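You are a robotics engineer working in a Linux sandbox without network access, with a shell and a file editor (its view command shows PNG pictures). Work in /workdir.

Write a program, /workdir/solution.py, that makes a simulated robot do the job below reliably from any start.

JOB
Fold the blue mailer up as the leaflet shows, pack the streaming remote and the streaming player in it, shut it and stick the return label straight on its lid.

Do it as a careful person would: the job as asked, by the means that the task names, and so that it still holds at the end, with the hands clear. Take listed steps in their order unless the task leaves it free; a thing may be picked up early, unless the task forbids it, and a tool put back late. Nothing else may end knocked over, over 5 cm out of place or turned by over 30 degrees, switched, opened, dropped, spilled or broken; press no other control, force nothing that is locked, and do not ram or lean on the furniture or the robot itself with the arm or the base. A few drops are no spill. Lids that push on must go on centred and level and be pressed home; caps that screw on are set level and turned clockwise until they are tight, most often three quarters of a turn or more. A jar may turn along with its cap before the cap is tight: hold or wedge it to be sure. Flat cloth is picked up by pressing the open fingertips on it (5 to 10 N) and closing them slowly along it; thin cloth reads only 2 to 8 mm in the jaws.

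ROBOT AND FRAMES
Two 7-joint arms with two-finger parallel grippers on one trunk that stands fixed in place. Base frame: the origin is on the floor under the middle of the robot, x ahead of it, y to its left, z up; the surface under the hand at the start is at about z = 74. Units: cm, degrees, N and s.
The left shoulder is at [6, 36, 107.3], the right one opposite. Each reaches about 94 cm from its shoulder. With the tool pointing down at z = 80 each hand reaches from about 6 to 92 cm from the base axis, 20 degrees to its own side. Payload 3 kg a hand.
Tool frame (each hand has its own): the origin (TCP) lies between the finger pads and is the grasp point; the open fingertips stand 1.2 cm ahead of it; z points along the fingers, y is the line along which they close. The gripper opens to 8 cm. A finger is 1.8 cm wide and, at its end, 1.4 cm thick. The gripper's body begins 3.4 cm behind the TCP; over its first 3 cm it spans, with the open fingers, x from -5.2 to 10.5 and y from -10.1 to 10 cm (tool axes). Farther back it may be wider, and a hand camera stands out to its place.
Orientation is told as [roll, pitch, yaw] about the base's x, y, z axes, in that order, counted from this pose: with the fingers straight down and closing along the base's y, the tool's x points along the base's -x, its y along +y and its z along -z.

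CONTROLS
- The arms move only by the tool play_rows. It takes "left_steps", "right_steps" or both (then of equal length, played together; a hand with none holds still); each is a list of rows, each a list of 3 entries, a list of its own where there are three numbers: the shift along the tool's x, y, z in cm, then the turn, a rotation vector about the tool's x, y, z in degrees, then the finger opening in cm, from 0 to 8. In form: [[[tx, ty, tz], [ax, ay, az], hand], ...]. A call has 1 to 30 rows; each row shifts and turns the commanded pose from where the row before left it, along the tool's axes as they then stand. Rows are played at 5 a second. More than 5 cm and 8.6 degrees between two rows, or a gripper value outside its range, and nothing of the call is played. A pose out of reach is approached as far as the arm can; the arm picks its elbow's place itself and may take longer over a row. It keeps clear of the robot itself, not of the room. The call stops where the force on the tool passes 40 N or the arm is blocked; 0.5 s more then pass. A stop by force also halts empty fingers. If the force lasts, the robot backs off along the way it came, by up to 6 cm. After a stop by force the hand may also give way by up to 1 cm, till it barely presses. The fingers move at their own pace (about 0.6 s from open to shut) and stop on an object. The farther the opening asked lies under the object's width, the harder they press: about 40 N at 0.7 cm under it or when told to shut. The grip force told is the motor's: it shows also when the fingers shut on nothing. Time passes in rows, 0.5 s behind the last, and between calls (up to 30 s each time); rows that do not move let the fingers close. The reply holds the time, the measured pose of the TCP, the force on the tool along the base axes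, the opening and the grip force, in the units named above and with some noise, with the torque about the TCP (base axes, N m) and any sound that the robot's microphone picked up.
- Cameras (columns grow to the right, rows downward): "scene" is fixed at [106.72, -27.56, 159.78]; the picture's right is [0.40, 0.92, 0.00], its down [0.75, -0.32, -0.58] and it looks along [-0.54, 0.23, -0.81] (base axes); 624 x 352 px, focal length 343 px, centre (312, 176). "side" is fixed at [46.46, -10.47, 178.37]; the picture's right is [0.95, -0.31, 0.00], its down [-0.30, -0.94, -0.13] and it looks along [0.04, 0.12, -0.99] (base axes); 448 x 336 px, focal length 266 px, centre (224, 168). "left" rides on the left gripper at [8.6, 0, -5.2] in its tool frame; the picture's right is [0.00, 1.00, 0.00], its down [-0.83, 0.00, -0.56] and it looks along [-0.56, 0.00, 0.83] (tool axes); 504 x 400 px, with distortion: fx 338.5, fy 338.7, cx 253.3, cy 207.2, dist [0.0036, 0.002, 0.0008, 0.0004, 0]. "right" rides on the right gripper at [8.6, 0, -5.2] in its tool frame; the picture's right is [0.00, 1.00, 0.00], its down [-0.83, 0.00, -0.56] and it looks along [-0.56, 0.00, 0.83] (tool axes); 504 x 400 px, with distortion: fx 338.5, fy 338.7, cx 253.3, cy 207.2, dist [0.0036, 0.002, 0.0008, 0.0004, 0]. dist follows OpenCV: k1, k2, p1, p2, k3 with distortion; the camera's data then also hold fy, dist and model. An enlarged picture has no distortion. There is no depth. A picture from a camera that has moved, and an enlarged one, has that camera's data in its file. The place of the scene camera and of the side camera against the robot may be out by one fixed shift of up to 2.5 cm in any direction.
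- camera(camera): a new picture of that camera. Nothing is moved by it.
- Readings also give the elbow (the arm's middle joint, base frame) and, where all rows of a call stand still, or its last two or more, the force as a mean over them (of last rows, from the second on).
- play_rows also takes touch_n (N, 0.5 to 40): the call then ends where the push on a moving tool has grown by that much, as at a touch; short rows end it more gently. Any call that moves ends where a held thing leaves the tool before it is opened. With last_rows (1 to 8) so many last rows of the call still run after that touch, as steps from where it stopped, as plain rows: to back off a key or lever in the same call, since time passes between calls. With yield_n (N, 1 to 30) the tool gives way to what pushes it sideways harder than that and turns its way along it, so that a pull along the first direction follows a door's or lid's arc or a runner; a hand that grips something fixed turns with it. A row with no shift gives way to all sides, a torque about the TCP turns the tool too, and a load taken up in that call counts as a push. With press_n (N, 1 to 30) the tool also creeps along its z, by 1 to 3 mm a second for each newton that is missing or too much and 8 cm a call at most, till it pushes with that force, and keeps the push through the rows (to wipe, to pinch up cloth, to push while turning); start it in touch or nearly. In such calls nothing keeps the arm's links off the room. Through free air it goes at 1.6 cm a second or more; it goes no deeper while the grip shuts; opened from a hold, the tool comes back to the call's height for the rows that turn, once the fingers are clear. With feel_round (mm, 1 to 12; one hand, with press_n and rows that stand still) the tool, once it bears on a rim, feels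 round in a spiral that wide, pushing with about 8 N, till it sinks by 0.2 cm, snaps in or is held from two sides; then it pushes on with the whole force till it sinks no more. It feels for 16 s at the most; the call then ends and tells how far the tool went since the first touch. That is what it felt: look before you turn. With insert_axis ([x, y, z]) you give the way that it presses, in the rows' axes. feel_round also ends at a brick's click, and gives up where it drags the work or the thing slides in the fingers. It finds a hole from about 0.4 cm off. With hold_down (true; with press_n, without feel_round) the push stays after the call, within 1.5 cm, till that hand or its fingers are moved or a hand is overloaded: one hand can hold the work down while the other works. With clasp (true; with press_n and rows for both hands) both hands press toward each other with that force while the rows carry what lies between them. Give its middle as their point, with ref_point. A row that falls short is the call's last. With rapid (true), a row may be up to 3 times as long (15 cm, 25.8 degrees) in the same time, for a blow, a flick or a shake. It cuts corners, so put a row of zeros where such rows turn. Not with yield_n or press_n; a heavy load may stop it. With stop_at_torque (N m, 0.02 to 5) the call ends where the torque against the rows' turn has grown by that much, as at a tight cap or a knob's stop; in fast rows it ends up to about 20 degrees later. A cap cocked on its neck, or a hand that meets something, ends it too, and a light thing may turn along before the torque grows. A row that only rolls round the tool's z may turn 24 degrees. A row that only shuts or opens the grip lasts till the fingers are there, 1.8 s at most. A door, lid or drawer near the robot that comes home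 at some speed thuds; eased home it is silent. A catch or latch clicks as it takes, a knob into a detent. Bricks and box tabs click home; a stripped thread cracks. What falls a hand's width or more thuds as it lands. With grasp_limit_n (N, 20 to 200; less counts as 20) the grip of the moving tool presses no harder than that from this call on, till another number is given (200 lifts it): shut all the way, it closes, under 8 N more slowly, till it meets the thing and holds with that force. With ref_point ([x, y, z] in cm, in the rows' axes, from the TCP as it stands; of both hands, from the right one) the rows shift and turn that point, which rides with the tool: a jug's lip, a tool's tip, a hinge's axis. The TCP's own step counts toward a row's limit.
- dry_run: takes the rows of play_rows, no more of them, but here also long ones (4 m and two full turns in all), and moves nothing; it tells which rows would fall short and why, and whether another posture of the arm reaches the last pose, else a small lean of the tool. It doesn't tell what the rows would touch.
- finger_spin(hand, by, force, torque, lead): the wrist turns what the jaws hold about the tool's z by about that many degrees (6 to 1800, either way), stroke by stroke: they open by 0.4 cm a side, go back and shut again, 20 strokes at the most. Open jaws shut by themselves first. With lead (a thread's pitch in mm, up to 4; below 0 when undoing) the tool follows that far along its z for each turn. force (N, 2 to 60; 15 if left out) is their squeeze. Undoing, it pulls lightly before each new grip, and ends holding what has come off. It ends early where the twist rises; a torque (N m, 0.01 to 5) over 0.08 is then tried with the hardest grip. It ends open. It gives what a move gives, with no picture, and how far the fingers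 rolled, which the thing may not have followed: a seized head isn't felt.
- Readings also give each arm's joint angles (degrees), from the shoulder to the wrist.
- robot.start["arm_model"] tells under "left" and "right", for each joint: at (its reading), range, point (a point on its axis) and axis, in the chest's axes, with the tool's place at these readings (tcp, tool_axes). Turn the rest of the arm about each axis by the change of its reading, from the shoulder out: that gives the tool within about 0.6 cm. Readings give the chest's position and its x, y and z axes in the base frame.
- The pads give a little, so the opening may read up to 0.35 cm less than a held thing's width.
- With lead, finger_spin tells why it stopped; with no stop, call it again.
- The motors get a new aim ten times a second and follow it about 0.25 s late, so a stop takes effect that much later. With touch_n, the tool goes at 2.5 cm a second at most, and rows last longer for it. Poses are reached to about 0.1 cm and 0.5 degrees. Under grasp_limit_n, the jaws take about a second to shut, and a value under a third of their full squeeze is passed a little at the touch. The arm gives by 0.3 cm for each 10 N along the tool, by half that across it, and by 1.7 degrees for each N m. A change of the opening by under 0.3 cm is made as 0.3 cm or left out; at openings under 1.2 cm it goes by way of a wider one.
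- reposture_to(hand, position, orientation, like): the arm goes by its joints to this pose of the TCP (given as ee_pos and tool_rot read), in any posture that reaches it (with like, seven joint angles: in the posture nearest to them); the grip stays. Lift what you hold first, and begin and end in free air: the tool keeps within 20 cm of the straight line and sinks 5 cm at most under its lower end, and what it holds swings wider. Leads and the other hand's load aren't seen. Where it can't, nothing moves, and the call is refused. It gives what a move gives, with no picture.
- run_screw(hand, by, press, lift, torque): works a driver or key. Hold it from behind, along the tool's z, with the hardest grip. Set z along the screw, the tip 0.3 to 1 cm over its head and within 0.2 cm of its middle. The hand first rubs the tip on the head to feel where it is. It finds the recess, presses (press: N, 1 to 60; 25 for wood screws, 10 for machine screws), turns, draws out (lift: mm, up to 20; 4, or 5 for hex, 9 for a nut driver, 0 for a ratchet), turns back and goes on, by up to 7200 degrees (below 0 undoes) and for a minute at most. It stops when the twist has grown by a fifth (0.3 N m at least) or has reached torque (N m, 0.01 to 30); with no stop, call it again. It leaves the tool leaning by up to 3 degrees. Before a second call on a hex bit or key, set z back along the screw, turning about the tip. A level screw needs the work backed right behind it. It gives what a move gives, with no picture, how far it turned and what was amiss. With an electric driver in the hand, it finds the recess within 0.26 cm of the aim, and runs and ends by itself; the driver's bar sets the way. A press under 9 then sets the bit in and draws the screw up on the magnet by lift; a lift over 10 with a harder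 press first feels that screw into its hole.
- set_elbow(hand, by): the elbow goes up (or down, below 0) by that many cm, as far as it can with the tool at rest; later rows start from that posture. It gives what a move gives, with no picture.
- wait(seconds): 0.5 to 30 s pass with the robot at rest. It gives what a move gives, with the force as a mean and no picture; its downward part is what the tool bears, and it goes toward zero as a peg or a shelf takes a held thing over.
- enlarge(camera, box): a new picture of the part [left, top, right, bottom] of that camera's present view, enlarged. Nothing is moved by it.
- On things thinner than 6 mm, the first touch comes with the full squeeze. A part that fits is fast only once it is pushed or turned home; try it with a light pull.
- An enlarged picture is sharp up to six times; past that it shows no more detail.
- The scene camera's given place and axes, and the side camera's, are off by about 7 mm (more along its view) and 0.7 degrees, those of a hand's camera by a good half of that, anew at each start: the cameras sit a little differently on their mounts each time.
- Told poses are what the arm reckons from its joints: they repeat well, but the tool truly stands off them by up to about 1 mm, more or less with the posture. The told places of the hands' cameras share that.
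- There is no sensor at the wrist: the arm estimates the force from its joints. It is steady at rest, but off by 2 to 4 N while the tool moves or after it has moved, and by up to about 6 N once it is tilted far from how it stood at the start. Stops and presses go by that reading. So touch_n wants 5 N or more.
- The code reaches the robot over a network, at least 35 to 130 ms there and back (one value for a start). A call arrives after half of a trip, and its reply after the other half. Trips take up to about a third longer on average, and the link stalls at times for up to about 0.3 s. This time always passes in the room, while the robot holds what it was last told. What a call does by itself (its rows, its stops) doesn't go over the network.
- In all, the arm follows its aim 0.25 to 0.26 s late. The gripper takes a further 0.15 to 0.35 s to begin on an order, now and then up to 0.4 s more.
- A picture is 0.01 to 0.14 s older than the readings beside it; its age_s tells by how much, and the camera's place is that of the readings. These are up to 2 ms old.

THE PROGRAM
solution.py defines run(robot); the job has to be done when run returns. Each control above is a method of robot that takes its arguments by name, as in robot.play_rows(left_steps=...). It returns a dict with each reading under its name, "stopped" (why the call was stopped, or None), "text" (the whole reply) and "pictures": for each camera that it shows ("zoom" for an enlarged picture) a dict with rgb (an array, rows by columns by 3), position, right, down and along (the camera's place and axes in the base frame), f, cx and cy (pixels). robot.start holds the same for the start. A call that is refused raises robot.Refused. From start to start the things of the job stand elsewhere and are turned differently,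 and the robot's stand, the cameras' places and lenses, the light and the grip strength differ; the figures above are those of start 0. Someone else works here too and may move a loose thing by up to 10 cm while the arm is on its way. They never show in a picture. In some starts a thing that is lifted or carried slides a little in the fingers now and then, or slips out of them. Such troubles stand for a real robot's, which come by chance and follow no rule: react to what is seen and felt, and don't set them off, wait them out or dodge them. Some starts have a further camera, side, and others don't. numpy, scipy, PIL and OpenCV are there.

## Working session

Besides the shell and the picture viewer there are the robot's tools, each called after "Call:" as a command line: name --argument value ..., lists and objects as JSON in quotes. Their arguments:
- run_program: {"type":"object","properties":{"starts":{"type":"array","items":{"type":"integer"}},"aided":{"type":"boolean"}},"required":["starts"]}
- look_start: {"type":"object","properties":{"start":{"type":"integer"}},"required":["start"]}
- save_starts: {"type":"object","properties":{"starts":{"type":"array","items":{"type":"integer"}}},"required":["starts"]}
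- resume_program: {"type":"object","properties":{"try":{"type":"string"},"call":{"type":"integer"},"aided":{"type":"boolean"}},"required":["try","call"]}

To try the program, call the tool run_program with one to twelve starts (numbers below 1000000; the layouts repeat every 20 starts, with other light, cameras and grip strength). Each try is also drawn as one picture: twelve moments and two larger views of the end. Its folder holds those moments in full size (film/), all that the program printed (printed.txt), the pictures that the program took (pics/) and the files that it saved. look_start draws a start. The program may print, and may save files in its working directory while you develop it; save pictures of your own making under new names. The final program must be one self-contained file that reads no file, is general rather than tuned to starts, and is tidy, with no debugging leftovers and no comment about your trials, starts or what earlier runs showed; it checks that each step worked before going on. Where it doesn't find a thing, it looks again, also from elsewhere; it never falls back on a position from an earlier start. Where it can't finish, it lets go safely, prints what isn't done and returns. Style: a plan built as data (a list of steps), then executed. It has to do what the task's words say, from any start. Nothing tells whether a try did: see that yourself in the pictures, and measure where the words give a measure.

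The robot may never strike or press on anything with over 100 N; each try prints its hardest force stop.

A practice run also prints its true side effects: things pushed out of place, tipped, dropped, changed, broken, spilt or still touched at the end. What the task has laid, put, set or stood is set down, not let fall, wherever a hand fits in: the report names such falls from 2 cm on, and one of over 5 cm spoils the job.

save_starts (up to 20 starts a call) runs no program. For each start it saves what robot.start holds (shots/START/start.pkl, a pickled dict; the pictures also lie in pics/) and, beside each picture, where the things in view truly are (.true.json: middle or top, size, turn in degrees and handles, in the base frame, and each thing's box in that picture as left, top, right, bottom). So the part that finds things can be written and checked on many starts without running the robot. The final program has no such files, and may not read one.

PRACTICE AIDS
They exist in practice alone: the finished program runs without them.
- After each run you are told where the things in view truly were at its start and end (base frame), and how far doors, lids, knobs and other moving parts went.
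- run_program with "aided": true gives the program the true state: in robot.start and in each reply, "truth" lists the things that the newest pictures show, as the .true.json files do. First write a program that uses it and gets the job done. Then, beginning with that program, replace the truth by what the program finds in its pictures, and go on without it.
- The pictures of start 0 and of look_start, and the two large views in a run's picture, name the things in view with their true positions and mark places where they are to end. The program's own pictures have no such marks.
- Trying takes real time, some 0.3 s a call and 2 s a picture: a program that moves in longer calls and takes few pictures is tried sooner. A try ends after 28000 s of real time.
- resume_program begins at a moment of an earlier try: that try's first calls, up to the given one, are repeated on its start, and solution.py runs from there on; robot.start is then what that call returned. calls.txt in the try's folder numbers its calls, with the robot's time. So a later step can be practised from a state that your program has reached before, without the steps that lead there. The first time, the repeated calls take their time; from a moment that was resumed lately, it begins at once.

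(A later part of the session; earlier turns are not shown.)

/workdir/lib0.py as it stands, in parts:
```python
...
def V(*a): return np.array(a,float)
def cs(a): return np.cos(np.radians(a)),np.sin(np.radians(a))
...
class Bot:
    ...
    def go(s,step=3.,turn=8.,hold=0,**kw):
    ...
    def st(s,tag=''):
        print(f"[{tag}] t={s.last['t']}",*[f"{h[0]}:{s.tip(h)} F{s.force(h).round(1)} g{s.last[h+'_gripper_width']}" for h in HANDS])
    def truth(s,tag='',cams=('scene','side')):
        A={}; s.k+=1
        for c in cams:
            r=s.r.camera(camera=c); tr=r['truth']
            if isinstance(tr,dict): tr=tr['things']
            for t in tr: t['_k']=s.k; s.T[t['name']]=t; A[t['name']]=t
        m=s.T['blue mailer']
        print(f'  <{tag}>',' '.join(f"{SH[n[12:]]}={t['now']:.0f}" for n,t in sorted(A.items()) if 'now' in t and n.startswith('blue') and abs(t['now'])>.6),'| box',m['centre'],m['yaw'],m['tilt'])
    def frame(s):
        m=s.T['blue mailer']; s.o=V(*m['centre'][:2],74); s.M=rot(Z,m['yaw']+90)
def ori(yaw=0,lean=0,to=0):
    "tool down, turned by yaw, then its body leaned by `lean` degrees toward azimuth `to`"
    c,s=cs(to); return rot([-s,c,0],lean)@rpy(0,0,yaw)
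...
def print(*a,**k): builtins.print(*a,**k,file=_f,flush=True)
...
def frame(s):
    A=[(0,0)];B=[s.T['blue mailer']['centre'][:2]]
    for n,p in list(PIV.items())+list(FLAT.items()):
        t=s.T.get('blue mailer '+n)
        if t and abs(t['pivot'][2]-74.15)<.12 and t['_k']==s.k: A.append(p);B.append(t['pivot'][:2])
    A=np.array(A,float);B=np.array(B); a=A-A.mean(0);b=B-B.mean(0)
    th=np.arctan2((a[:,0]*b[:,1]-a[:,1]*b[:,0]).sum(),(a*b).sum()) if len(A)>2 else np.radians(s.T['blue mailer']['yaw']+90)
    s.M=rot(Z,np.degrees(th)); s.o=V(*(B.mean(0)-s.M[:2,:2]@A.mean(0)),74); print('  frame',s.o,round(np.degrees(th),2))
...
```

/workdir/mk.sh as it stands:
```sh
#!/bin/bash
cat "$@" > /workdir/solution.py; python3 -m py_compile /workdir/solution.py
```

```bash
cd /workdir; ./lg | sed 's/| box.*//; s/ r:.*//' | grep -v STOP
```

```text
/workdir/runs/019_start6
a 2.4 [ 0.05  0.06 -0.01] [-0.3  0.1 -0.2] [1.5, 1.2, 1.2]
hover 5.9 [ 0.02 -0.04 -0.02] [ 0.   0.1 -0.1] [1.3, 0.1, 1.3]
still 7.5 [ 0.02 -0.02  0.  ] [-0.2  0.1 -0.1] [1.2, -0.2, 1.3]
near 8.8 [-0.04 -0.02 -0.02] [-0.2  0.1 -0.1] [1.5, 0.3, 1.0]
press 11.8 [-0.01 -0.05  0.02] [-0.1  0.  -0.1] [0.9, 1.6, 3.1]
press 13.1 [-0.01 -0.05  0.02] [-0.1  0.1 -0.1] [1.4, 1.3, 3.3]
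press moved 14.3 [ 0.01 -0.11  0.04] [-0.2  0.1 -0.2] [0.2, -0.5, 3.1]
up 15.9 [ 0.02 -0.   -0.04] [-0.2  0.1 -0.1] [0.6, -0.1, -0.2]
away 18.5 [-0.05  0.01 -0.06] [-0.05 -0.05 -0.06] [3.6, -1.2, 0.9]
hover 20.8 [ 0.03  0.03 -0.05] [ 0.3 -0.1  0.2] [1.7, 0.9, 1.3]
still 22.4 [-0.01 -0.   -0.04] [ 0.2 -0.2 -0.1] [2.4, 0.5, 1.3]
near 23.6 [ 0.02 -0.03 -0.01] [ 0.2 -0.2 -0.1] [1.2, -0.5, 2.5]
press 26.7 [-0.01 -0.01  0.02] [ 0.2 -0.2 -0.1] [0.0, -1.0, 3.4]
press 28.0 [-0.01 -0.01  0.02] [ 0.2 -0.2 -0.1] [0.1, -1.2, 3.5]
press moved 29.2 [-0.02 -0.14  0.04] [ 0.1 -0.2 -0.1] [-0.7, -3.2, 4.4]
up 30.7 [ 0.02 -0.02  0.02] [ 0.2 -0.2 -0.1] [2.3, -0.1, 1.4]
away 33.4 [-0.01  0.02 -0.03] [-0.02  0.09  0.11] [2.9, 1.1, 0.8]
hover 36.0 [-0.04 -0.05 -0.03] [ 0.1 -0.1 -0.1] [1.6, -0.5, 1.3]
[yaw 0 lean 0] t=41.0 l:[55.07 -2.99  0.02] F[ 1.8 -1.2  2.2] g0.0
hover 44.1 [-0.05 -0.    0.02] [ 0.1  0.3 -0. ] [2.4, -0.2, 1.5]
[yaw 0 lean 15] t=49.0 l:[54.98 -3.02  0.37] F[ 2.4 -0.5  1.1] g0.0
hover 52.1 [-0.04  0.    0.03] [ 0.2 -0.2 -0.1] [3.1, 1.0, 1.1]
[yaw 0 lean 30] t=56.9 l:[54.94 -3.07  0.7 ] F[ 2.2 -0.5 -0.3] g0.0
hover 59.8 [ 0.02  0.14 -0.06] [-0.3 -0.   0. ] [4.0, 0.4, 0.1]
[yaw 0 lean 45] t=68.3 l:[55.   -2.92  3.32] F[ 4.2  0.2 -0.3] g0.0
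hover 71.0 [0.03 0.07 0.04] [-0.4  0.1  0.1] [4.2, 0.2, -2.7]
[yaw 0 lean 55] t=77.1 l:[54.98 -2.99  5.14] F[ 3.2  0.9 -0.6] g0.0
hover 79.4 [ 0.    0.07 -0.04] [-0.2 -0.1 -0. ] [3.3, 2.2, -1.8]
[yaw 0 lean 62] t=84.2 l:[55.02 -2.92  6.28] F[3.  1.7 0.7] g0.0
hover 88.9 [-0.01  0.05  0.  ] [-0.4  -0.1   0.23] [2.4, -0.9, 0.2]
[yaw -90 lean 15] t=93.8 l:[54.99 -2.95  0.25] F[ 1.5 -1.8  1.3] g0.0
hover 97.1 [-0.02 -0.03 -0.06] [-0.1  -0.09 -0.35] [4.1, -0.9, 0.7]
[yaw -90 lean 30] t=101.9 l:[55.   -3.06  0.47] F[ 2.2 -0.6 -0.6] g0.0
hover 104.8 [ 0.05  0.06 -0.02] [0.1 0.  0.2] [3.3, 0.1, 0.3]
[yaw -90 lean 45] t=114.4 l:[55.04 -2.91  2.39] F[ 3.8  0.8 -0.4] g0.0
hover 117.1 [-0.05 -0.03  0.03] [ 0.4   0.2  -0.15] [1.9, -0.4, -1.9]
[yaw -90 lean 60] t=123.0 l:[55.01 -3.07  5.31] F[ 4.8  0.9 -1.8] g0.0
hover 125.5 [-0.04  0.04 -0.01] [-0.2  -0.07 -0.11] [4.9, 1.0, -2.6]
[yaw -90 lean 70] t=129.0 l:[55.04 -2.96  7.53] F[ 5.   0.7 -1.5] g0.0
```

```bash
cd /workdir; cat >> lib0.py <<'E'
def fix(s,h):
    "in free air: take the measured pose as the commanded one"
    s.p[h]=np.array(s.last[h+'_ee_pos'])
Bot.fix=fix
E
cat > e1.py <<'E'
def run(robot):
    b=Bot(robot); C=('right',)
    b.go(left=([55,30,105],ori(),0),right=([50,-35,105],ori(),0))
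    b.truth('start'); b.frame()
    L=ori(-90,20,90); R=ori(0)
    b.go(left=[([5,20,25],ori(-90),8),([6,2,8],L,8)])
    b.go(right=[([-14,-20,20],R,0),([-13,-4,5],R,0)])
    b.go(left=([6,2,1.5],L,8))
    b.go(left=([6,2,-.2],L,8),step=.15,hold=3); b.st('press')
    for lean,push in ((0,.15),(0,.3),(3,.15),(3,.3),(6,.15),(6,.3)):
        b.truth(); b.frame()
        R=ori(0,lean,180); off=.9*R[:,0]; z0=.08+1.8*cs(lean)[1]
        P=lambda u,z:(V(u,-4,z)+off,R,0)
        b.go(right=P(-11.7,1),hold=2); b.fix('right'); b.go(right=P(-11.7,z0),step=.15,hold=2); b.st(f'{lean} {push}')
        b.go(right=P(-11.2+push,z0),step=.15,hold=0); b.st('pushed')
        for A in ((1.5,3,5),(8,11),(14,17),(20,25)):
            w=[]
            for a in A:
                c,s=cs(a); w.append(P(-5.4-5.8*c+push+a/100,z0+5.8*s-a/100))
            b.go(right=w); b.st(a); b.truth('lifted',C)
            if b.T['blue mailer front wall']['now']<1: break
        if b.T['blue mailer front wall']['now']>18: break
        b.go(right=P(-12,2.5))
    else: return
    def at(k):
        c,s=cs(k); R=ori(0,max(0,lean-k/20),180); off=.9*R[:,0]
        r=5.8 if k<25 else max(4,5.8-(k-25)/20)
        if k<=90: p=(-5.4-min(5.7,r+1)*c-.15*s+.4*(k<35),-4,(r-.6)*s)
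        else: p=(-5.4-r*c-.15*s,-4,r*s+.15-.15*c+.1)
        return (V(*p)+off,R,0)
    k0=30
    for a in (50,70,90,110,130,150,170):
        w=[at(k) for k in range(k0,a+1,5)]
        b.go(right=w,step=.5,hold=3); b.st(a); b.truth(a,C)
        if b.T['blue mailer front wall']['now']<10: return
        for k0 in range(a-10,20,-10):
            b.go(right=at(k0),step=.5,hold=1)
            b.truth(f'back to {k0}',C)
            if b.T['blue mailer front wall']['now']>k0+8: break
    robot.wait(seconds=20); b.truth('20 s',C)
E
./mk.sh lib0.py e1.py
```

```text
(no output)
```

Call:
run_program --starts '[12]' --aided true

```text
start 12: the program ran to its end; ended at 74 s after 85 calls; force stops 0; side effects: rp box is still touched; rp box back is still touched; rp box lid is still touched; picture: runs/020_start12/film.png
truly, at the start (base frame, cm): blue mailer middle [55.3, -5.3, 74.1], turned -87.0 degrees; streaming remote middle [47.3, 25.4, 74.8], turned -68.0 degrees; blue mailer inside top [55.7, -5.3, 74.3], turned -87.0 degrees; streaming player middle [65.1, 24.0, 74.8], turned -109.0 degrees; return label middle [59.4, -44.0, 81.5], turned -78.0 degrees; blue mailer right inner wall middle [56.2, -24.1, 74.1], turned to 0.0 degrees (shut 90.0, open 0.0); blue mailer right wall top middle [56.1, -20.9, 74.1], turned to 0.0 degrees (shut 90.0, open 0.0); blue mailer right outer wall middle [55.9, -17.6, 74.1], turned to -0.0 degrees (shut 90.0, open 0.0); blue mailer right front ear middle [47.7, -17.1, 74.1], turned to -0.0 degrees (shut 90.0, open 0.0); blue mailer right back ear middle [64.1, -16.3, 74.1], turned to 0.0 degrees (shut 90.0, open 0.0); label feeder middle [63.4, -43.1, 77.7], turned -78.0 degrees; blue mailer front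 wall middle [47.0, -5.8, 74.1], turned to 0.0 degrees (shut 90.0, open 0.0); blue mailer right lid wing middle [72.4, -14.8, 74.1], turned to 0.0 degrees (shut 90.0, open 0.0); blue mailer left inner wall middle [54.3, 13.5, 74.1], turned to 0.0 degrees (shut 90.0, open 0.0); blue mailer back wall middle [63.6, -4.9, 74.1], turned to -0.0 degrees (shut 90.0, open 0.0); blue mailer left wall top middle [54.5, 10.2, 74.1], turned to 0.0 degrees (shut 90.0, open 0.0)
truly, at the end (base frame, cm): blue mailer middle [55.7, -5.4, 74.1], turned -86.0 degrees; streaming remote middle [47.3, 25.4, 74.8], turned -68.0 degrees; blue mailer inside top [56.1, -5.4, 74.3], turned -86.0 degrees; streaming player middle [65.1, 24.0, 74.8], turned -109.0 degrees; return label middle [59.4, -44.0, 81.5], turned -78.0 degrees; blue mailer back wall middle [64.1, -4.8, 74.1], turned to -0.0 degrees (shut 90.0, open 0.0); blue mailer front wall middle [47.4, -6.0, 74.2], turned to 0.9 degrees (shut 90.0, open 0.0); blue mailer left back ear middle [63.1, 6.5, 74.2], turned to 0.0 degrees (shut 90.0, open 0.0); blue mailer right front ear middle [48.4, -17.4, 74.2], turned to 0.0 degrees (shut 90.0, open 0.0); blue mailer lid middle [72.2, -4.2, 74.2], turned to 0.0 degrees (shut 90.0, open 0.0); blue mailer left outer wall middle [54.8, 6.9, 74.2], turned to 0.0 degrees (shut 90.0, open 0.0); blue mailer left lid wing middle [71.5, 6.2, 74.2], turned to 0.0 degrees (shut 90.0, open 0.0); blue mailer right back ear middle [64.8, -16.1, 74.2], turned to 0.0 degrees (shut 90.0, open 0.0); blue mailer left wall top middle [54.6, 10.1, 74.2], turned to -0.0 degrees (shut 90.0, open 0.0); blue mailer right outer wall middle [56.7, -17.7, 74.1], turned to 0.0 degrees (shut 90.0, open 0.0);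 blue mailer left front ear middle [46.7, 5.3, 74.2], turned to -0.0 degrees (shut 90.0, open 0.0)
truly, parts that move: blue mailer right inner wall turns from 90 (shut) to 0 (open) degrees: 0 at the start, 0 to 0 on the way, 0 at the end; blue mailer right wall top turns from 90 (shut) to 0 (open) degrees: 0 at the start, 0 to 0 on the way, 0 at the end; blue mailer right outer wall turns from 90 (shut) to 0 (open) degrees: -0 at the start, -0 to -0 on the way, 0 at the end; blue mailer right front ear turns from 90 (shut) to 0 (open) degrees: -0 at the start, -0 to -0 on the way, 0 at the end; blue mailer right back ear turns from 90 (shut) to 0 (open) degrees: 0 at the start, 0 to 0 on the way, 0 at the end; blue mailer front wall turns from 90 (shut) to 0 (open) degrees: 0 at the start, 0 to 1.8 on the way, 0.9 at the end; blue mailer right lid wing turns from 90 (shut) to 0 (open) degrees: 0 at the start, 0 to 0 on the way, 0 at the end; blue mailer left inner wall turns from 90 (shut) to 0 (open) degrees: 0 at the start, 0 to 0 on the way, 0 at the end
```

```bash
cd /workdir; ./lg | sed 's/| box.*//; s/l:.*g[0-9.]* r:/r:/' | grep -v '<>' | tr '\n' ' ' | sed 's/ \[\([0-9a-z ]*\.*[0-9]*\)\] t=/\n[\1] t=/g'
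```

```text
/workdir/runs/020_start12   <start>     frame [55.3  -5.31 74.  ] 2.96
[press] t=14.2 r:[-13.    -4.     5.01] F[ 1.1 -0.1 -0.9] g0.0   frame [55.3  -5.34 74.  ] 2.99
[0 0.15] t=18.1 r:[-12.57  -3.95   0.06] F[0.  2.3 0.1] g0.0
[pushed] t=19.7 r:[-12.06  -3.96   0.03] F[-4.7  1.4  2.7] g0.0
[5] t=20.9 r:[-12.03  -3.94   0.44] F[-3.9  1.9 -0.5] g0.0   <lifted> F=2 
[11] t=21.9 r:[-11.68  -3.98   0.99] F[-0.2  1.1 -0.5] g0.0   <lifted> F=1 
[17] t=23.0 r:[-11.46  -3.95   1.57] F[-0.5  1.1 -1.4] g0.0   <lifted> F=1 
[25] t=24.0 r:[-11.11  -3.94   2.21] F[-0.1  2.1 -2.1] g0.0   <lifted> F=1    frame [55.4  -5.35 74.  ] 2.98
[0 0.3] t=28.4 r:[-12.57  -3.97   0.08] F[ 0.9  2.3 -1. ] g0.0
[pushed] t=30.2 r:[-12.01  -3.99   0.06] F[-3.3  0.8 -1.1] g0.0
[5] t=31.4 r:[-11.92  -4.06   0.47] F[-2.5  2.2 -2.1] g0.0   <lifted> F=2 
[11] t=32.4 r:[-11.63  -4.     1.01] F[ 1.1  2.  -0.4] g0.0   <lifted> F=1 
[17] t=33.5 r:[-11.4   -4.01   1.54] F[ 0.8  1.8 -2.1] g0.0   <lifted> F=1 
[25] t=34.5 r:[-11.04  -3.99   2.26] F[-0.5  2.2 -1.9] g0.0   <lifted> F=1    frame [55.54 -5.39 74.  ] 3.51
[3 0.15] t=38.9 r:[-12.58  -3.99   0.07] F[0.8 1.6 1.7] g0.0
[pushed] t=40.5 r:[-12.1  -4.    0.1] F[-4.5  2.6  0.9] g0.0
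[5] t=41.6 r:[-12.04  -4.04   0.47] F[-3.9  2.2 -1.2] g0.0   <lifted> F=2 
[11] t=42.7 r:[-11.7   -4.06   1.05] F[ 0.8  2.  -0.9] g0.0   <lifted> F=1 
[17] t=43.8 r:[-11.53  -4.01   1.6 ] F[-0.9  1.2 -1.5] g0.0   <lifted> F=1 
[25] t=44.8 r:[-11.14  -4.02   2.32] F[-0.9  1.6 -2.2] g0.0   <lifted> F=1    frame [55.58 -5.38 74.  ] 3.58
[3 0.3] t=49.2 r:[-12.58  -3.99   0.14] F[ 0.8  1.5 -0.8] g0.0
[pushed] t=51.0 r:[-11.96  -4.02   0.09] F[-5.   1.2 -0.3] g0.0
[5] t=52.2 r:[-11.73  -4.01   0.57] F[ 0.4  0.7 -1.8] g0.0   <lifted> F=1 
[11] t=53.3 r:[-11.65  -3.99   1.09] F[ 0.6 -0.3 -1.5] g0.0   <lifted> F=1 
[17] t=54.3 r:[-11.36  -4.01   1.64] F[ 0.6  0.8 -2. ] g0.0   <lifted> F=1 
[25] t=55.4 r:[-11.01  -4.     2.35] F[ 0.3  1.  -0.8] g0.0   <lifted> F=1    frame [55.68 -5.4  74.  ] 4.07
[6 0.15] t=59.8 r:[-12.64  -3.99   0.21] F[-1.2  1.8 -0.7] g0.0
[pushed] t=61.3 r:[-12.09  -3.99   0.18] F[-4.9  1.6 -0.8] g0.0
[5] t=62.5 r:[-11.85  -3.95   0.63] F[-0.4  2.1 -1.3] g0.0   <lifted> F=1 
[11] t=63.6 r:[-11.71  -4.02   1.19] F[ 0.9  1.9 -1.9] g0.0   <lifted> F=1 
[17] t=64.6 r:[-11.51  -3.97   1.73] F[ 0.6  0.6 -1. ] g0.0   <lifted> F=1 
[25] t=65.7 r:[-11.15  -4.04   2.38] F[ 0.9 -0.4 -1.9] g0.0   <lifted> F=1    frame [55.68 -5.4  74.  ] 4.07
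[6 0.3] t=69.8 r:[-12.63  -4.     0.15] F[0.8 1.6 0.3] g0.0
[pushed] t=71.6 r:[-12.07  -4.07   0.13] F[-5.5  2.2  0.6] g0.0
[5] t=72.8 r:[-11.74  -4.06   0.61] F[ 1.8  2.2 -1.9] g0.0   <lifted> F=1  
```

```bash
cd /workdir && ls && cat lib0.py && cat e1.py && cat mk.sh lg
```

```text
__pycache__
e1.py
geo.py
lg
lib0.py
mk.sh
mont.py
pics
rect.py
runs
shots
solution.py
start0
truth.py
v
import numpy as np, cv2
from scipy.spatial.transform import Rotation as Rot
np.set_printoptions(precision=2,suppress=True,linewidth=160)
HANDS=('left','right')
R0=np.diag([-1.,1,-1])
def rpy(r,p,y): return Rot.from_euler('xyz',[r,p,y],degrees=True).as_matrix()@R0
def rot(ax,deg):
    ax=np.array(ax,float); return Rot.from_rotvec(ax/np.linalg.norm(ax)*np.radians(deg)).as_matrix()
def V(*a): return np.array(a,float)
def cs(a): return np.cos(np.radians(a)),np.sin(np.radians(a))
X,Y,Z=np.eye(3)
SH={'left inner wall':'LI','left wall top':'LT','left outer wall':'LO','right inner wall':'RI','right wall top':'RT','right outer wall':'RO','front wall':'F','back wall':'B','lid':'lid','tuck flap':'tuck','left front ear':'LFE','right front ear':'RFE','left back ear':'LBE','right back ear':'RBE','left lid wing':'LW','right lid wing':'RW'}
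class Bot:
    def __init__(s,robot):
        s.r=robot; s.last=robot.start; s.p={};s.R={};s.g={}
        for h in HANDS: s.sync(h); s.g[h]=round(s.last[h+'_gripper_width'],1)
        s.o=V(0,0,0); s.M=np.eye(3); s.T={}
    def sync(s,h):
        s.p[h]=np.array(s.last[h+'_ee_pos']); s.R[h]=rpy(*s.last[h+'_tool_rot'])
    def rows(s,h,wps,ns):
        p,R=s.p[h],s.R[h]; rows=[]; g=s.g[h]
        for (q,S,g2),n in zip(wps,ns):
            rv=Rot.from_matrix(R.T@S).as_rotvec(degrees=True)/n; dR=Rot.from_rotvec(rv,degrees=True).as_matrix(); Rc=R
            g2=g if g2 is None else g2
            for i in range(n):
                rows.append([list(Rc.T@(q-p)/n),list(rv),float(g+(g2-g)*(i+1)/n)]); Rc=Rc@dR
            p,R,g=q,S,g2
        return rows,(p,R,g)
    def go(s,step=3.,turn=8.,hold=0,**kw):
        "waypoints are (fingertip in box frame, R in box frame, opening)"
        W={}
        for h in HANDS:
            if h in kw:
                w=kw.pop(h); w=[w] if isinstance(w,tuple) else w
                W[h]=[(s.o+s.M@(np.array(a[0],float)-1.2*a[1][:,2]),s.M@a[1],a[2] if len(a)>2 else None) for a in w]
        K=max(map(len,W.values())); ns=[1]*K
        for h,w in W.items():
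            w+= [w[-1]]*(K-len(w)); p,R=s.p[h],s.R[h]
            for k,(q,S,g) in enumerate(w):
                ns[k]=max(ns[k],int(np.ceil(np.linalg.norm(q-p)/step)),int(np.ceil(np.degrees(Rot.from_matrix(R.T@S).magnitude())/turn))); p,R=q,S
        rows={};end={}
        for h,w in W.items():
            rows[h],end[h]=s.rows(h,w,ns); rows[h]+=[[[0,0,0],[0,0,0],end[h][2]]]*hold
        N=len(rows[h])
        for k in range(0,N,30):
            s.last=s.r.play_rows(**{h+'_steps':rows[h][k:k+30] for h in W},**kw)
            if s.last['stopped']:
                print('STOP',s.last['stopped'])
                for h in W: s.sync(h)
                return s.last
        for h in W:
            s.p[h],s.R[h],s.g[h]=end[h]
            e=np.linalg.norm(s.p[h]-s.last[h+'_ee_pos'])
            if e>1.2: print('  !! short',h,round(e,1))
        for l in s.last['text'].split('\n'):
            if not l.startswith(('t:','left','right','chest','stops so far')): print('  >>',l)
        return s.last
    def tip(s,h):
        R=rpy(*s.last[h+'_tool_rot']); return s.M.T@(np.array(s.last[h+'_ee_pos'])+1.2*R[:,2]-s.o)
    def force(s,h): return s.M.T@np.array(s.last[h+'_contact_force'])
    def st(s,tag=''):
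        print(f"[{tag}] t={s.last['t']}",*[f"{h[0]}:{s.tip(h)} F{s.force(h).round(1)} g{s.last[h+'_gripper_width']}" for h in HANDS])
    def truth(s,tag='',cams=('scene','side')):
        A={}; s.k+=1
        for c in cams:
            r=s.r.camera(camera=c); tr=r['truth']
            if isinstance(tr,dict): tr=tr['things']
            for t in tr: t['_k']=s.k; s.T[t['name']]=t; A[t['name']]=t
        m=s.T['blue mailer']
        print(f'  <{tag}>',' '.join(f"{SH[n[12:]]}={t['now']:.0f}" for n,t in sorted(A.items()) if 'now' in t and n.startswith('blue') and abs(t['now'])>.6),'| box',m['centre'],m['yaw'],m['tilt'])
    def frame(s):
        m=s.T['blue mailer']; s.o=V(*m['centre'][:2],74); s.M=rot(Z,m['yaw']+90)
def ori(yaw=0,lean=0,to=0):
    "tool down, turned by yaw, then its body leaned by `lean` degrees toward azimuth `to`"
    c,s=cs(to); return rot([-s,c,0],lean)@rpy(0,0,yaw)
def pad(p,R,side,g):
    "tool tip so that the inner lower edge of the finger on tool-y `side` is at p"
    return (np.array(p,float)-side*g/2*R[:,1],R,g)
_f=open('log.txt','w')
import builtins
def print(*a,**k): builtins.print(*a,**k,file=_f,flush=True)
PIV={'back wall':(5.39,0),'front wall':(-5.41,0),'left outer wall':(0,9.33),'right outer wall':(0,-9.33)}
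FLAT={'left inner wall':(0,15.9),'right inner wall':(0,-15.9),'left wall top':(0,15.24),'right wall top':(0,-15.24)}
def frame(s):
    A=[(0,0)];B=[s.T['blue mailer']['centre'][:2]]
    for n,p in list(PIV.items())+list(FLAT.items()):
        t=s.T.get('blue mailer '+n)
        if t and abs(t['pivot'][2]-74.15)<.12 and t['_k']==s.k: A.append(p);B.append(t['pivot'][:2])
    A=np.array(A,float);B=np.array(B); a=A-A.mean(0);b=B-B.mean(0)
    th=np.arctan2((a[:,0]*b[:,1]-a[:,1]*b[:,0]).sum(),(a*b).sum()) if len(A)>2 else np.radians(s.T['blue mailer']['yaw']+90)
    s.M=rot(Z,np.degrees(th)); s.o=V(*(B.mean(0)-s.M[:2,:2]@A.mean(0)),74); print('  frame',s.o,round(np.degrees(th),2))
Bot.frame=frame; Bot.k=0
def fix(s,h):
    "in free air: take the measured pose as the commanded one"
    s.p[h]=np.array(s.last[h+'_ee_pos'])
Bot.fix=fix
def run(robot):
    b=Bot(robot); C=('right',)
    b.go(left=([55,30,105],ori(),0),right=([50,-35,105],ori(),0))
    b.truth('start'); b.frame()
    L=ori(-90,20,90); R=ori(0)
    b.go(left=[([5,20,25],ori(-90),8),([6,2,8],L,8)])
    b.go(right=[([-14,-20,20],R,0),([-13,-4,5],R,0)])
    b.go(left=([6,2,1.5],L,8))
    b.go(left=([6,2,-.2],L,8),step=.15,hold=3); b.st('press')
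    for lean,push in ((0,.15),(0,.3),(3,.15),(3,.3),(6,.15),(6,.3)):
        b.truth(); b.frame()
        R=ori(0,lean,180); off=.9*R[:,0]; z0=.08+1.8*cs(lean)[1]
        P=lambda u,z:(V(u,-4,z)+off,R,0)
        b.go(right=P(-11.7,1),hold=2); b.fix('right'); b.go(right=P(-11.7,z0),step=.15,hold=2); b.st(f'{lean} {push}')
        b.go(right=P(-11.2+push,z0),step=.15,hold=0); b.st('pushed')
        for A in ((1.5,3,5),(8,11),(14,17),(20,25)):
            w=[]
            for a in A:
                c,s=cs(a); w.append(P(-5.4-5.8*c+push+a/100,z0+5.8*s-a/100))
            b.go(right=w); b.st(a); b.truth('lifted',C)
            if b.T['blue mailer front wall']['now']<1: break
        if b.T['blue mailer front wall']['now']>18: break
        b.go(right=P(-12,2.5))
    else: return
    def at(k):
        c,s=cs(k); R=ori(0,max(0,lean-k/20),180); off=.9*R[:,0]
        r=5.8 if k<25 else max(4,5.8-(k-25)/20)
        if k<=90: p=(-5.4-min(5.7,r+1)*c-.15*s+.4*(k<35),-4,(r-.6)*s)
        else: p=(-5.4-r*c-.15*s,-4,r*s+.15-.15*c+.1)
        return (V(*p)+off,R,0)
    k0=30
    for a in (50,70,90,110,130,150,170):
        w=[at(k) for k in range(k0,a+1,5)]
        b.go(right=w,step=.5,hold=3); b.st(a); b.truth(a,C)
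        if b.T['blue mailer front wall']['now']<10: return
        for k0 in range(a-10,20,-10):
            b.go(right=at(k0),step=.5,hold=1)
            b.truth(f'back to {k0}',C)
            if b.T['blue mailer front wall']['now']>k0+8: break
    robot.wait(seconds=20); b.truth('20 s',C)
#!/bin/bash
cat "$@" > /workdir/solution.py; python3 -m py_compile /workdir/solution.py
#!/bin/bash
d=$(ls -d /workdir/runs/* | tail -1); echo $d; cat $(find $d -name log.txt) | cut -c1-${1:-200}
```

View /workdir/start0/pics/000_scene.png

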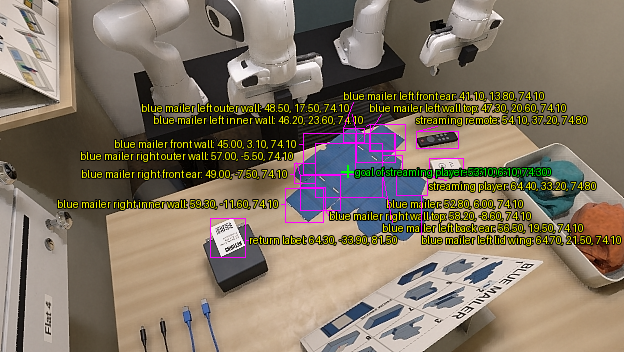

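```bash
cd /workdir && ls shots/0 shots/0/* && python3 -c "
import json,glob
f=sorted(glob.glob('shots/0/**/*scene*.true.json',recursive=True))[0]
d=json.load(open(f))
t=d['things'] if isinstance(d,dict) else d
for x in t: print(x)
if isinstance(d,dict): print([k for k in d])
"; ls runs; ls v
```

```text
shots/0/start.pkl

shots/0:
pics
start.pkl

shots/0/pics:
000_left.json
000_left.png
000_left.true.json
000_right.json
000_right.png
000_right.true.json
000_scene.json
000_scene.png
000_scene.true.json
000_side.json
000_side.png
000_side.true.json
{'name': 'blue mailer', 'centre': [52.8, 6.0, 74.1], 'size': [18.6, 10.8, 0.3], 'yaw': -70.0, 'tilt': 0, 'foot_top_z': [74.0, 74.3], 'box': [315, 143, 382, 197]}
{'name': 'streaming remote', 'centre': [54.1, 37.2, 74.8], 'size': [3.6, 13.2, 1.6], 'yaw': 170.0, 'tilt': 0, 'foot_top_z': [74.0, 75.6], 'box': [416, 131, 458, 148]}
{'name': 'blue mailer inside', 'top': [53.1, 6.1, 74.3], 'size': [14.2, 8.1], 'yaw': -70.0}
{'name': 'streaming player', 'centre': [64.4, 33.2, 74.8], 'size': [5.2, 8.8, 1.7], 'yaw': 165.0, 'tilt': 0, 'foot_top_z': [74.0, 75.7], 'box': [429, 158, 463, 176]}
{'name': 'return label', 'centre': [64.3, -33.9, 81.5], 'size': [6.0, 8.5, 0.0], 'yaw': -85.0, 'tilt': 0, 'foot_top_z': [81.4, 81.6], 'box': [210, 218, 245, 257]}
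{'name': 'blue mailer left inner wall', 'centre': [46.2, 23.6, 74.1], 'handles': [[45.5, 25.6, 74.1]], 'moves': 'turns', 'axis': [0.94, 0.35, 0.0], 'pivot': [47.2, 20.9, 74.1], 'now': 0.0, 'shut_open': [90.0, 0.0], 'box': [370, 124, 405, 150]}
{'name': 'blue mailer left wall top', 'centre': [47.3, 20.6, 74.1], 'moves': 'turns', 'axis': [0.94, 0.35, 0.0], 'pivot': [47.4, 20.3, 74.1], 'now': 0.0, 'shut_open': [90.0, 0.0], 'box': [369, 133, 394, 151]}
{'name': 'blue mailer right front ear', 'centre': [49.0, -7.5, 74.1], 'handles': [[50.0, -9.1, 74.1]], 'moves': 'turns', 'axis': [-0.94, -0.35, 0.0], 'pivot': [48.0, -5.4, 74.1], 'now': -0.0, 'shut_open': [90.0, 0.0], 'box': [294, 163, 315, 183]}
{'name': 'blue mailer right inner wall', 'centre': [59.3, -11.6, 74.1], 'handles': [[60.1, -13.6, 74.1]], 'moves': 'turns', 'axis': [-0.94, -0.35, 0.0], 'pivot': [58.3, -8.9, 74.1], 'now': 0.0, 'shut_open': [90.0, 0.0], 'box': [285, 188, 323, 222]}
{'name': 'blue mailer right wall top', 'centre': [58.2, -8.6, 74.1], 'moves': 'turns', 'axis': [-0.94, -0.35, 0.0], 'pivot': [58.1, -8.3, 74.1], 'now': 0.0, 'shut_open': [90.0, 0.0], 'box': [300, 187, 325, 210]}
{'name': 'blue mailer left back ear', 'centre': [56.5, 19.5, 74.1], 'handles': [[55.5, 21.1, 74.1]], 'moves': 'turns', 'axis': [0.94, 0.35, 0.0], 'pivot': [57.5, 17.4, 74.1], 'now': 0.0, 'shut_open': [90.0, 0.0], 'box': [382, 155, 402, 173]}
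{'name': 'blue mailer right outer wall', 'centre': [57.0, -5.5, 74.1], 'moves': 'turns', 'axis': [-0.94, -0.35, 0.0], 'pivot': [56.0, -2.7, 74.1], 'now': -0.0, 'shut_open': [90.0, 0.0], 'box': [300, 175, 340, 210]}
{'name': 'blue mailer left outer wall', 'centre': [48.5, 17.5, 74.1], 'moves': 'turns', 'axis': [0.94, 0.35, 0.0], 'pivot': [49.5, 14.7, 74.1], 'now': -0.0, 'shut_open': [90.0, 0.0], 'box': [356, 133, 395, 162]}
{'name': 'blue mailer left lid wing', 'centre': [64.7, 21.5, 74.1], 'handles': [[65.0, 23.8, 74.1]], 'moves': 'turns', 'axis': [0.94, 0.35, 0.0], 'pivot': [65.2, 19.4, 74.1], 'now': 0.0, 'shut_open': [90.0, 0.0], 'box': [396, 173, 427, 195]}
{'name': 'blue mailer front wall', 'centre': [45.0, 3.1, 74.1], 'moves': 'turns', 'axis': [-0.35, 0.94, 0.0], 'pivot': [47.7, 4.1, 74.1], 'now': 0.0, 'shut_open': [90.0, 0.0], 'box': [303, 133, 355, 174]}
{'name': 'blue mailer left front ear', 'centre': [41.1, 13.8, 74.1], 'handles': [[40.8, 15.6, 74.1]], 'moves': 'turns', 'axis': [0.94, 0.35, 0.0], 'pivot': [41.7, 11.5, 74.1], 'now': -0.0, 'shut_open': [90.0, 0.0], 'box': [343, 128, 364, 142]}
['time_s', 'things']
002_start1
003_start1
004_start12
005_start12
006_start12
007_start12
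008_start12
009_start12
010_start12
011_start12
012_start12
013_start12
014_start12
015_start12
016_start12
017_start12
018_start12
019_start6
020_start12
a.png
all0.png
all1.png
b.png
```

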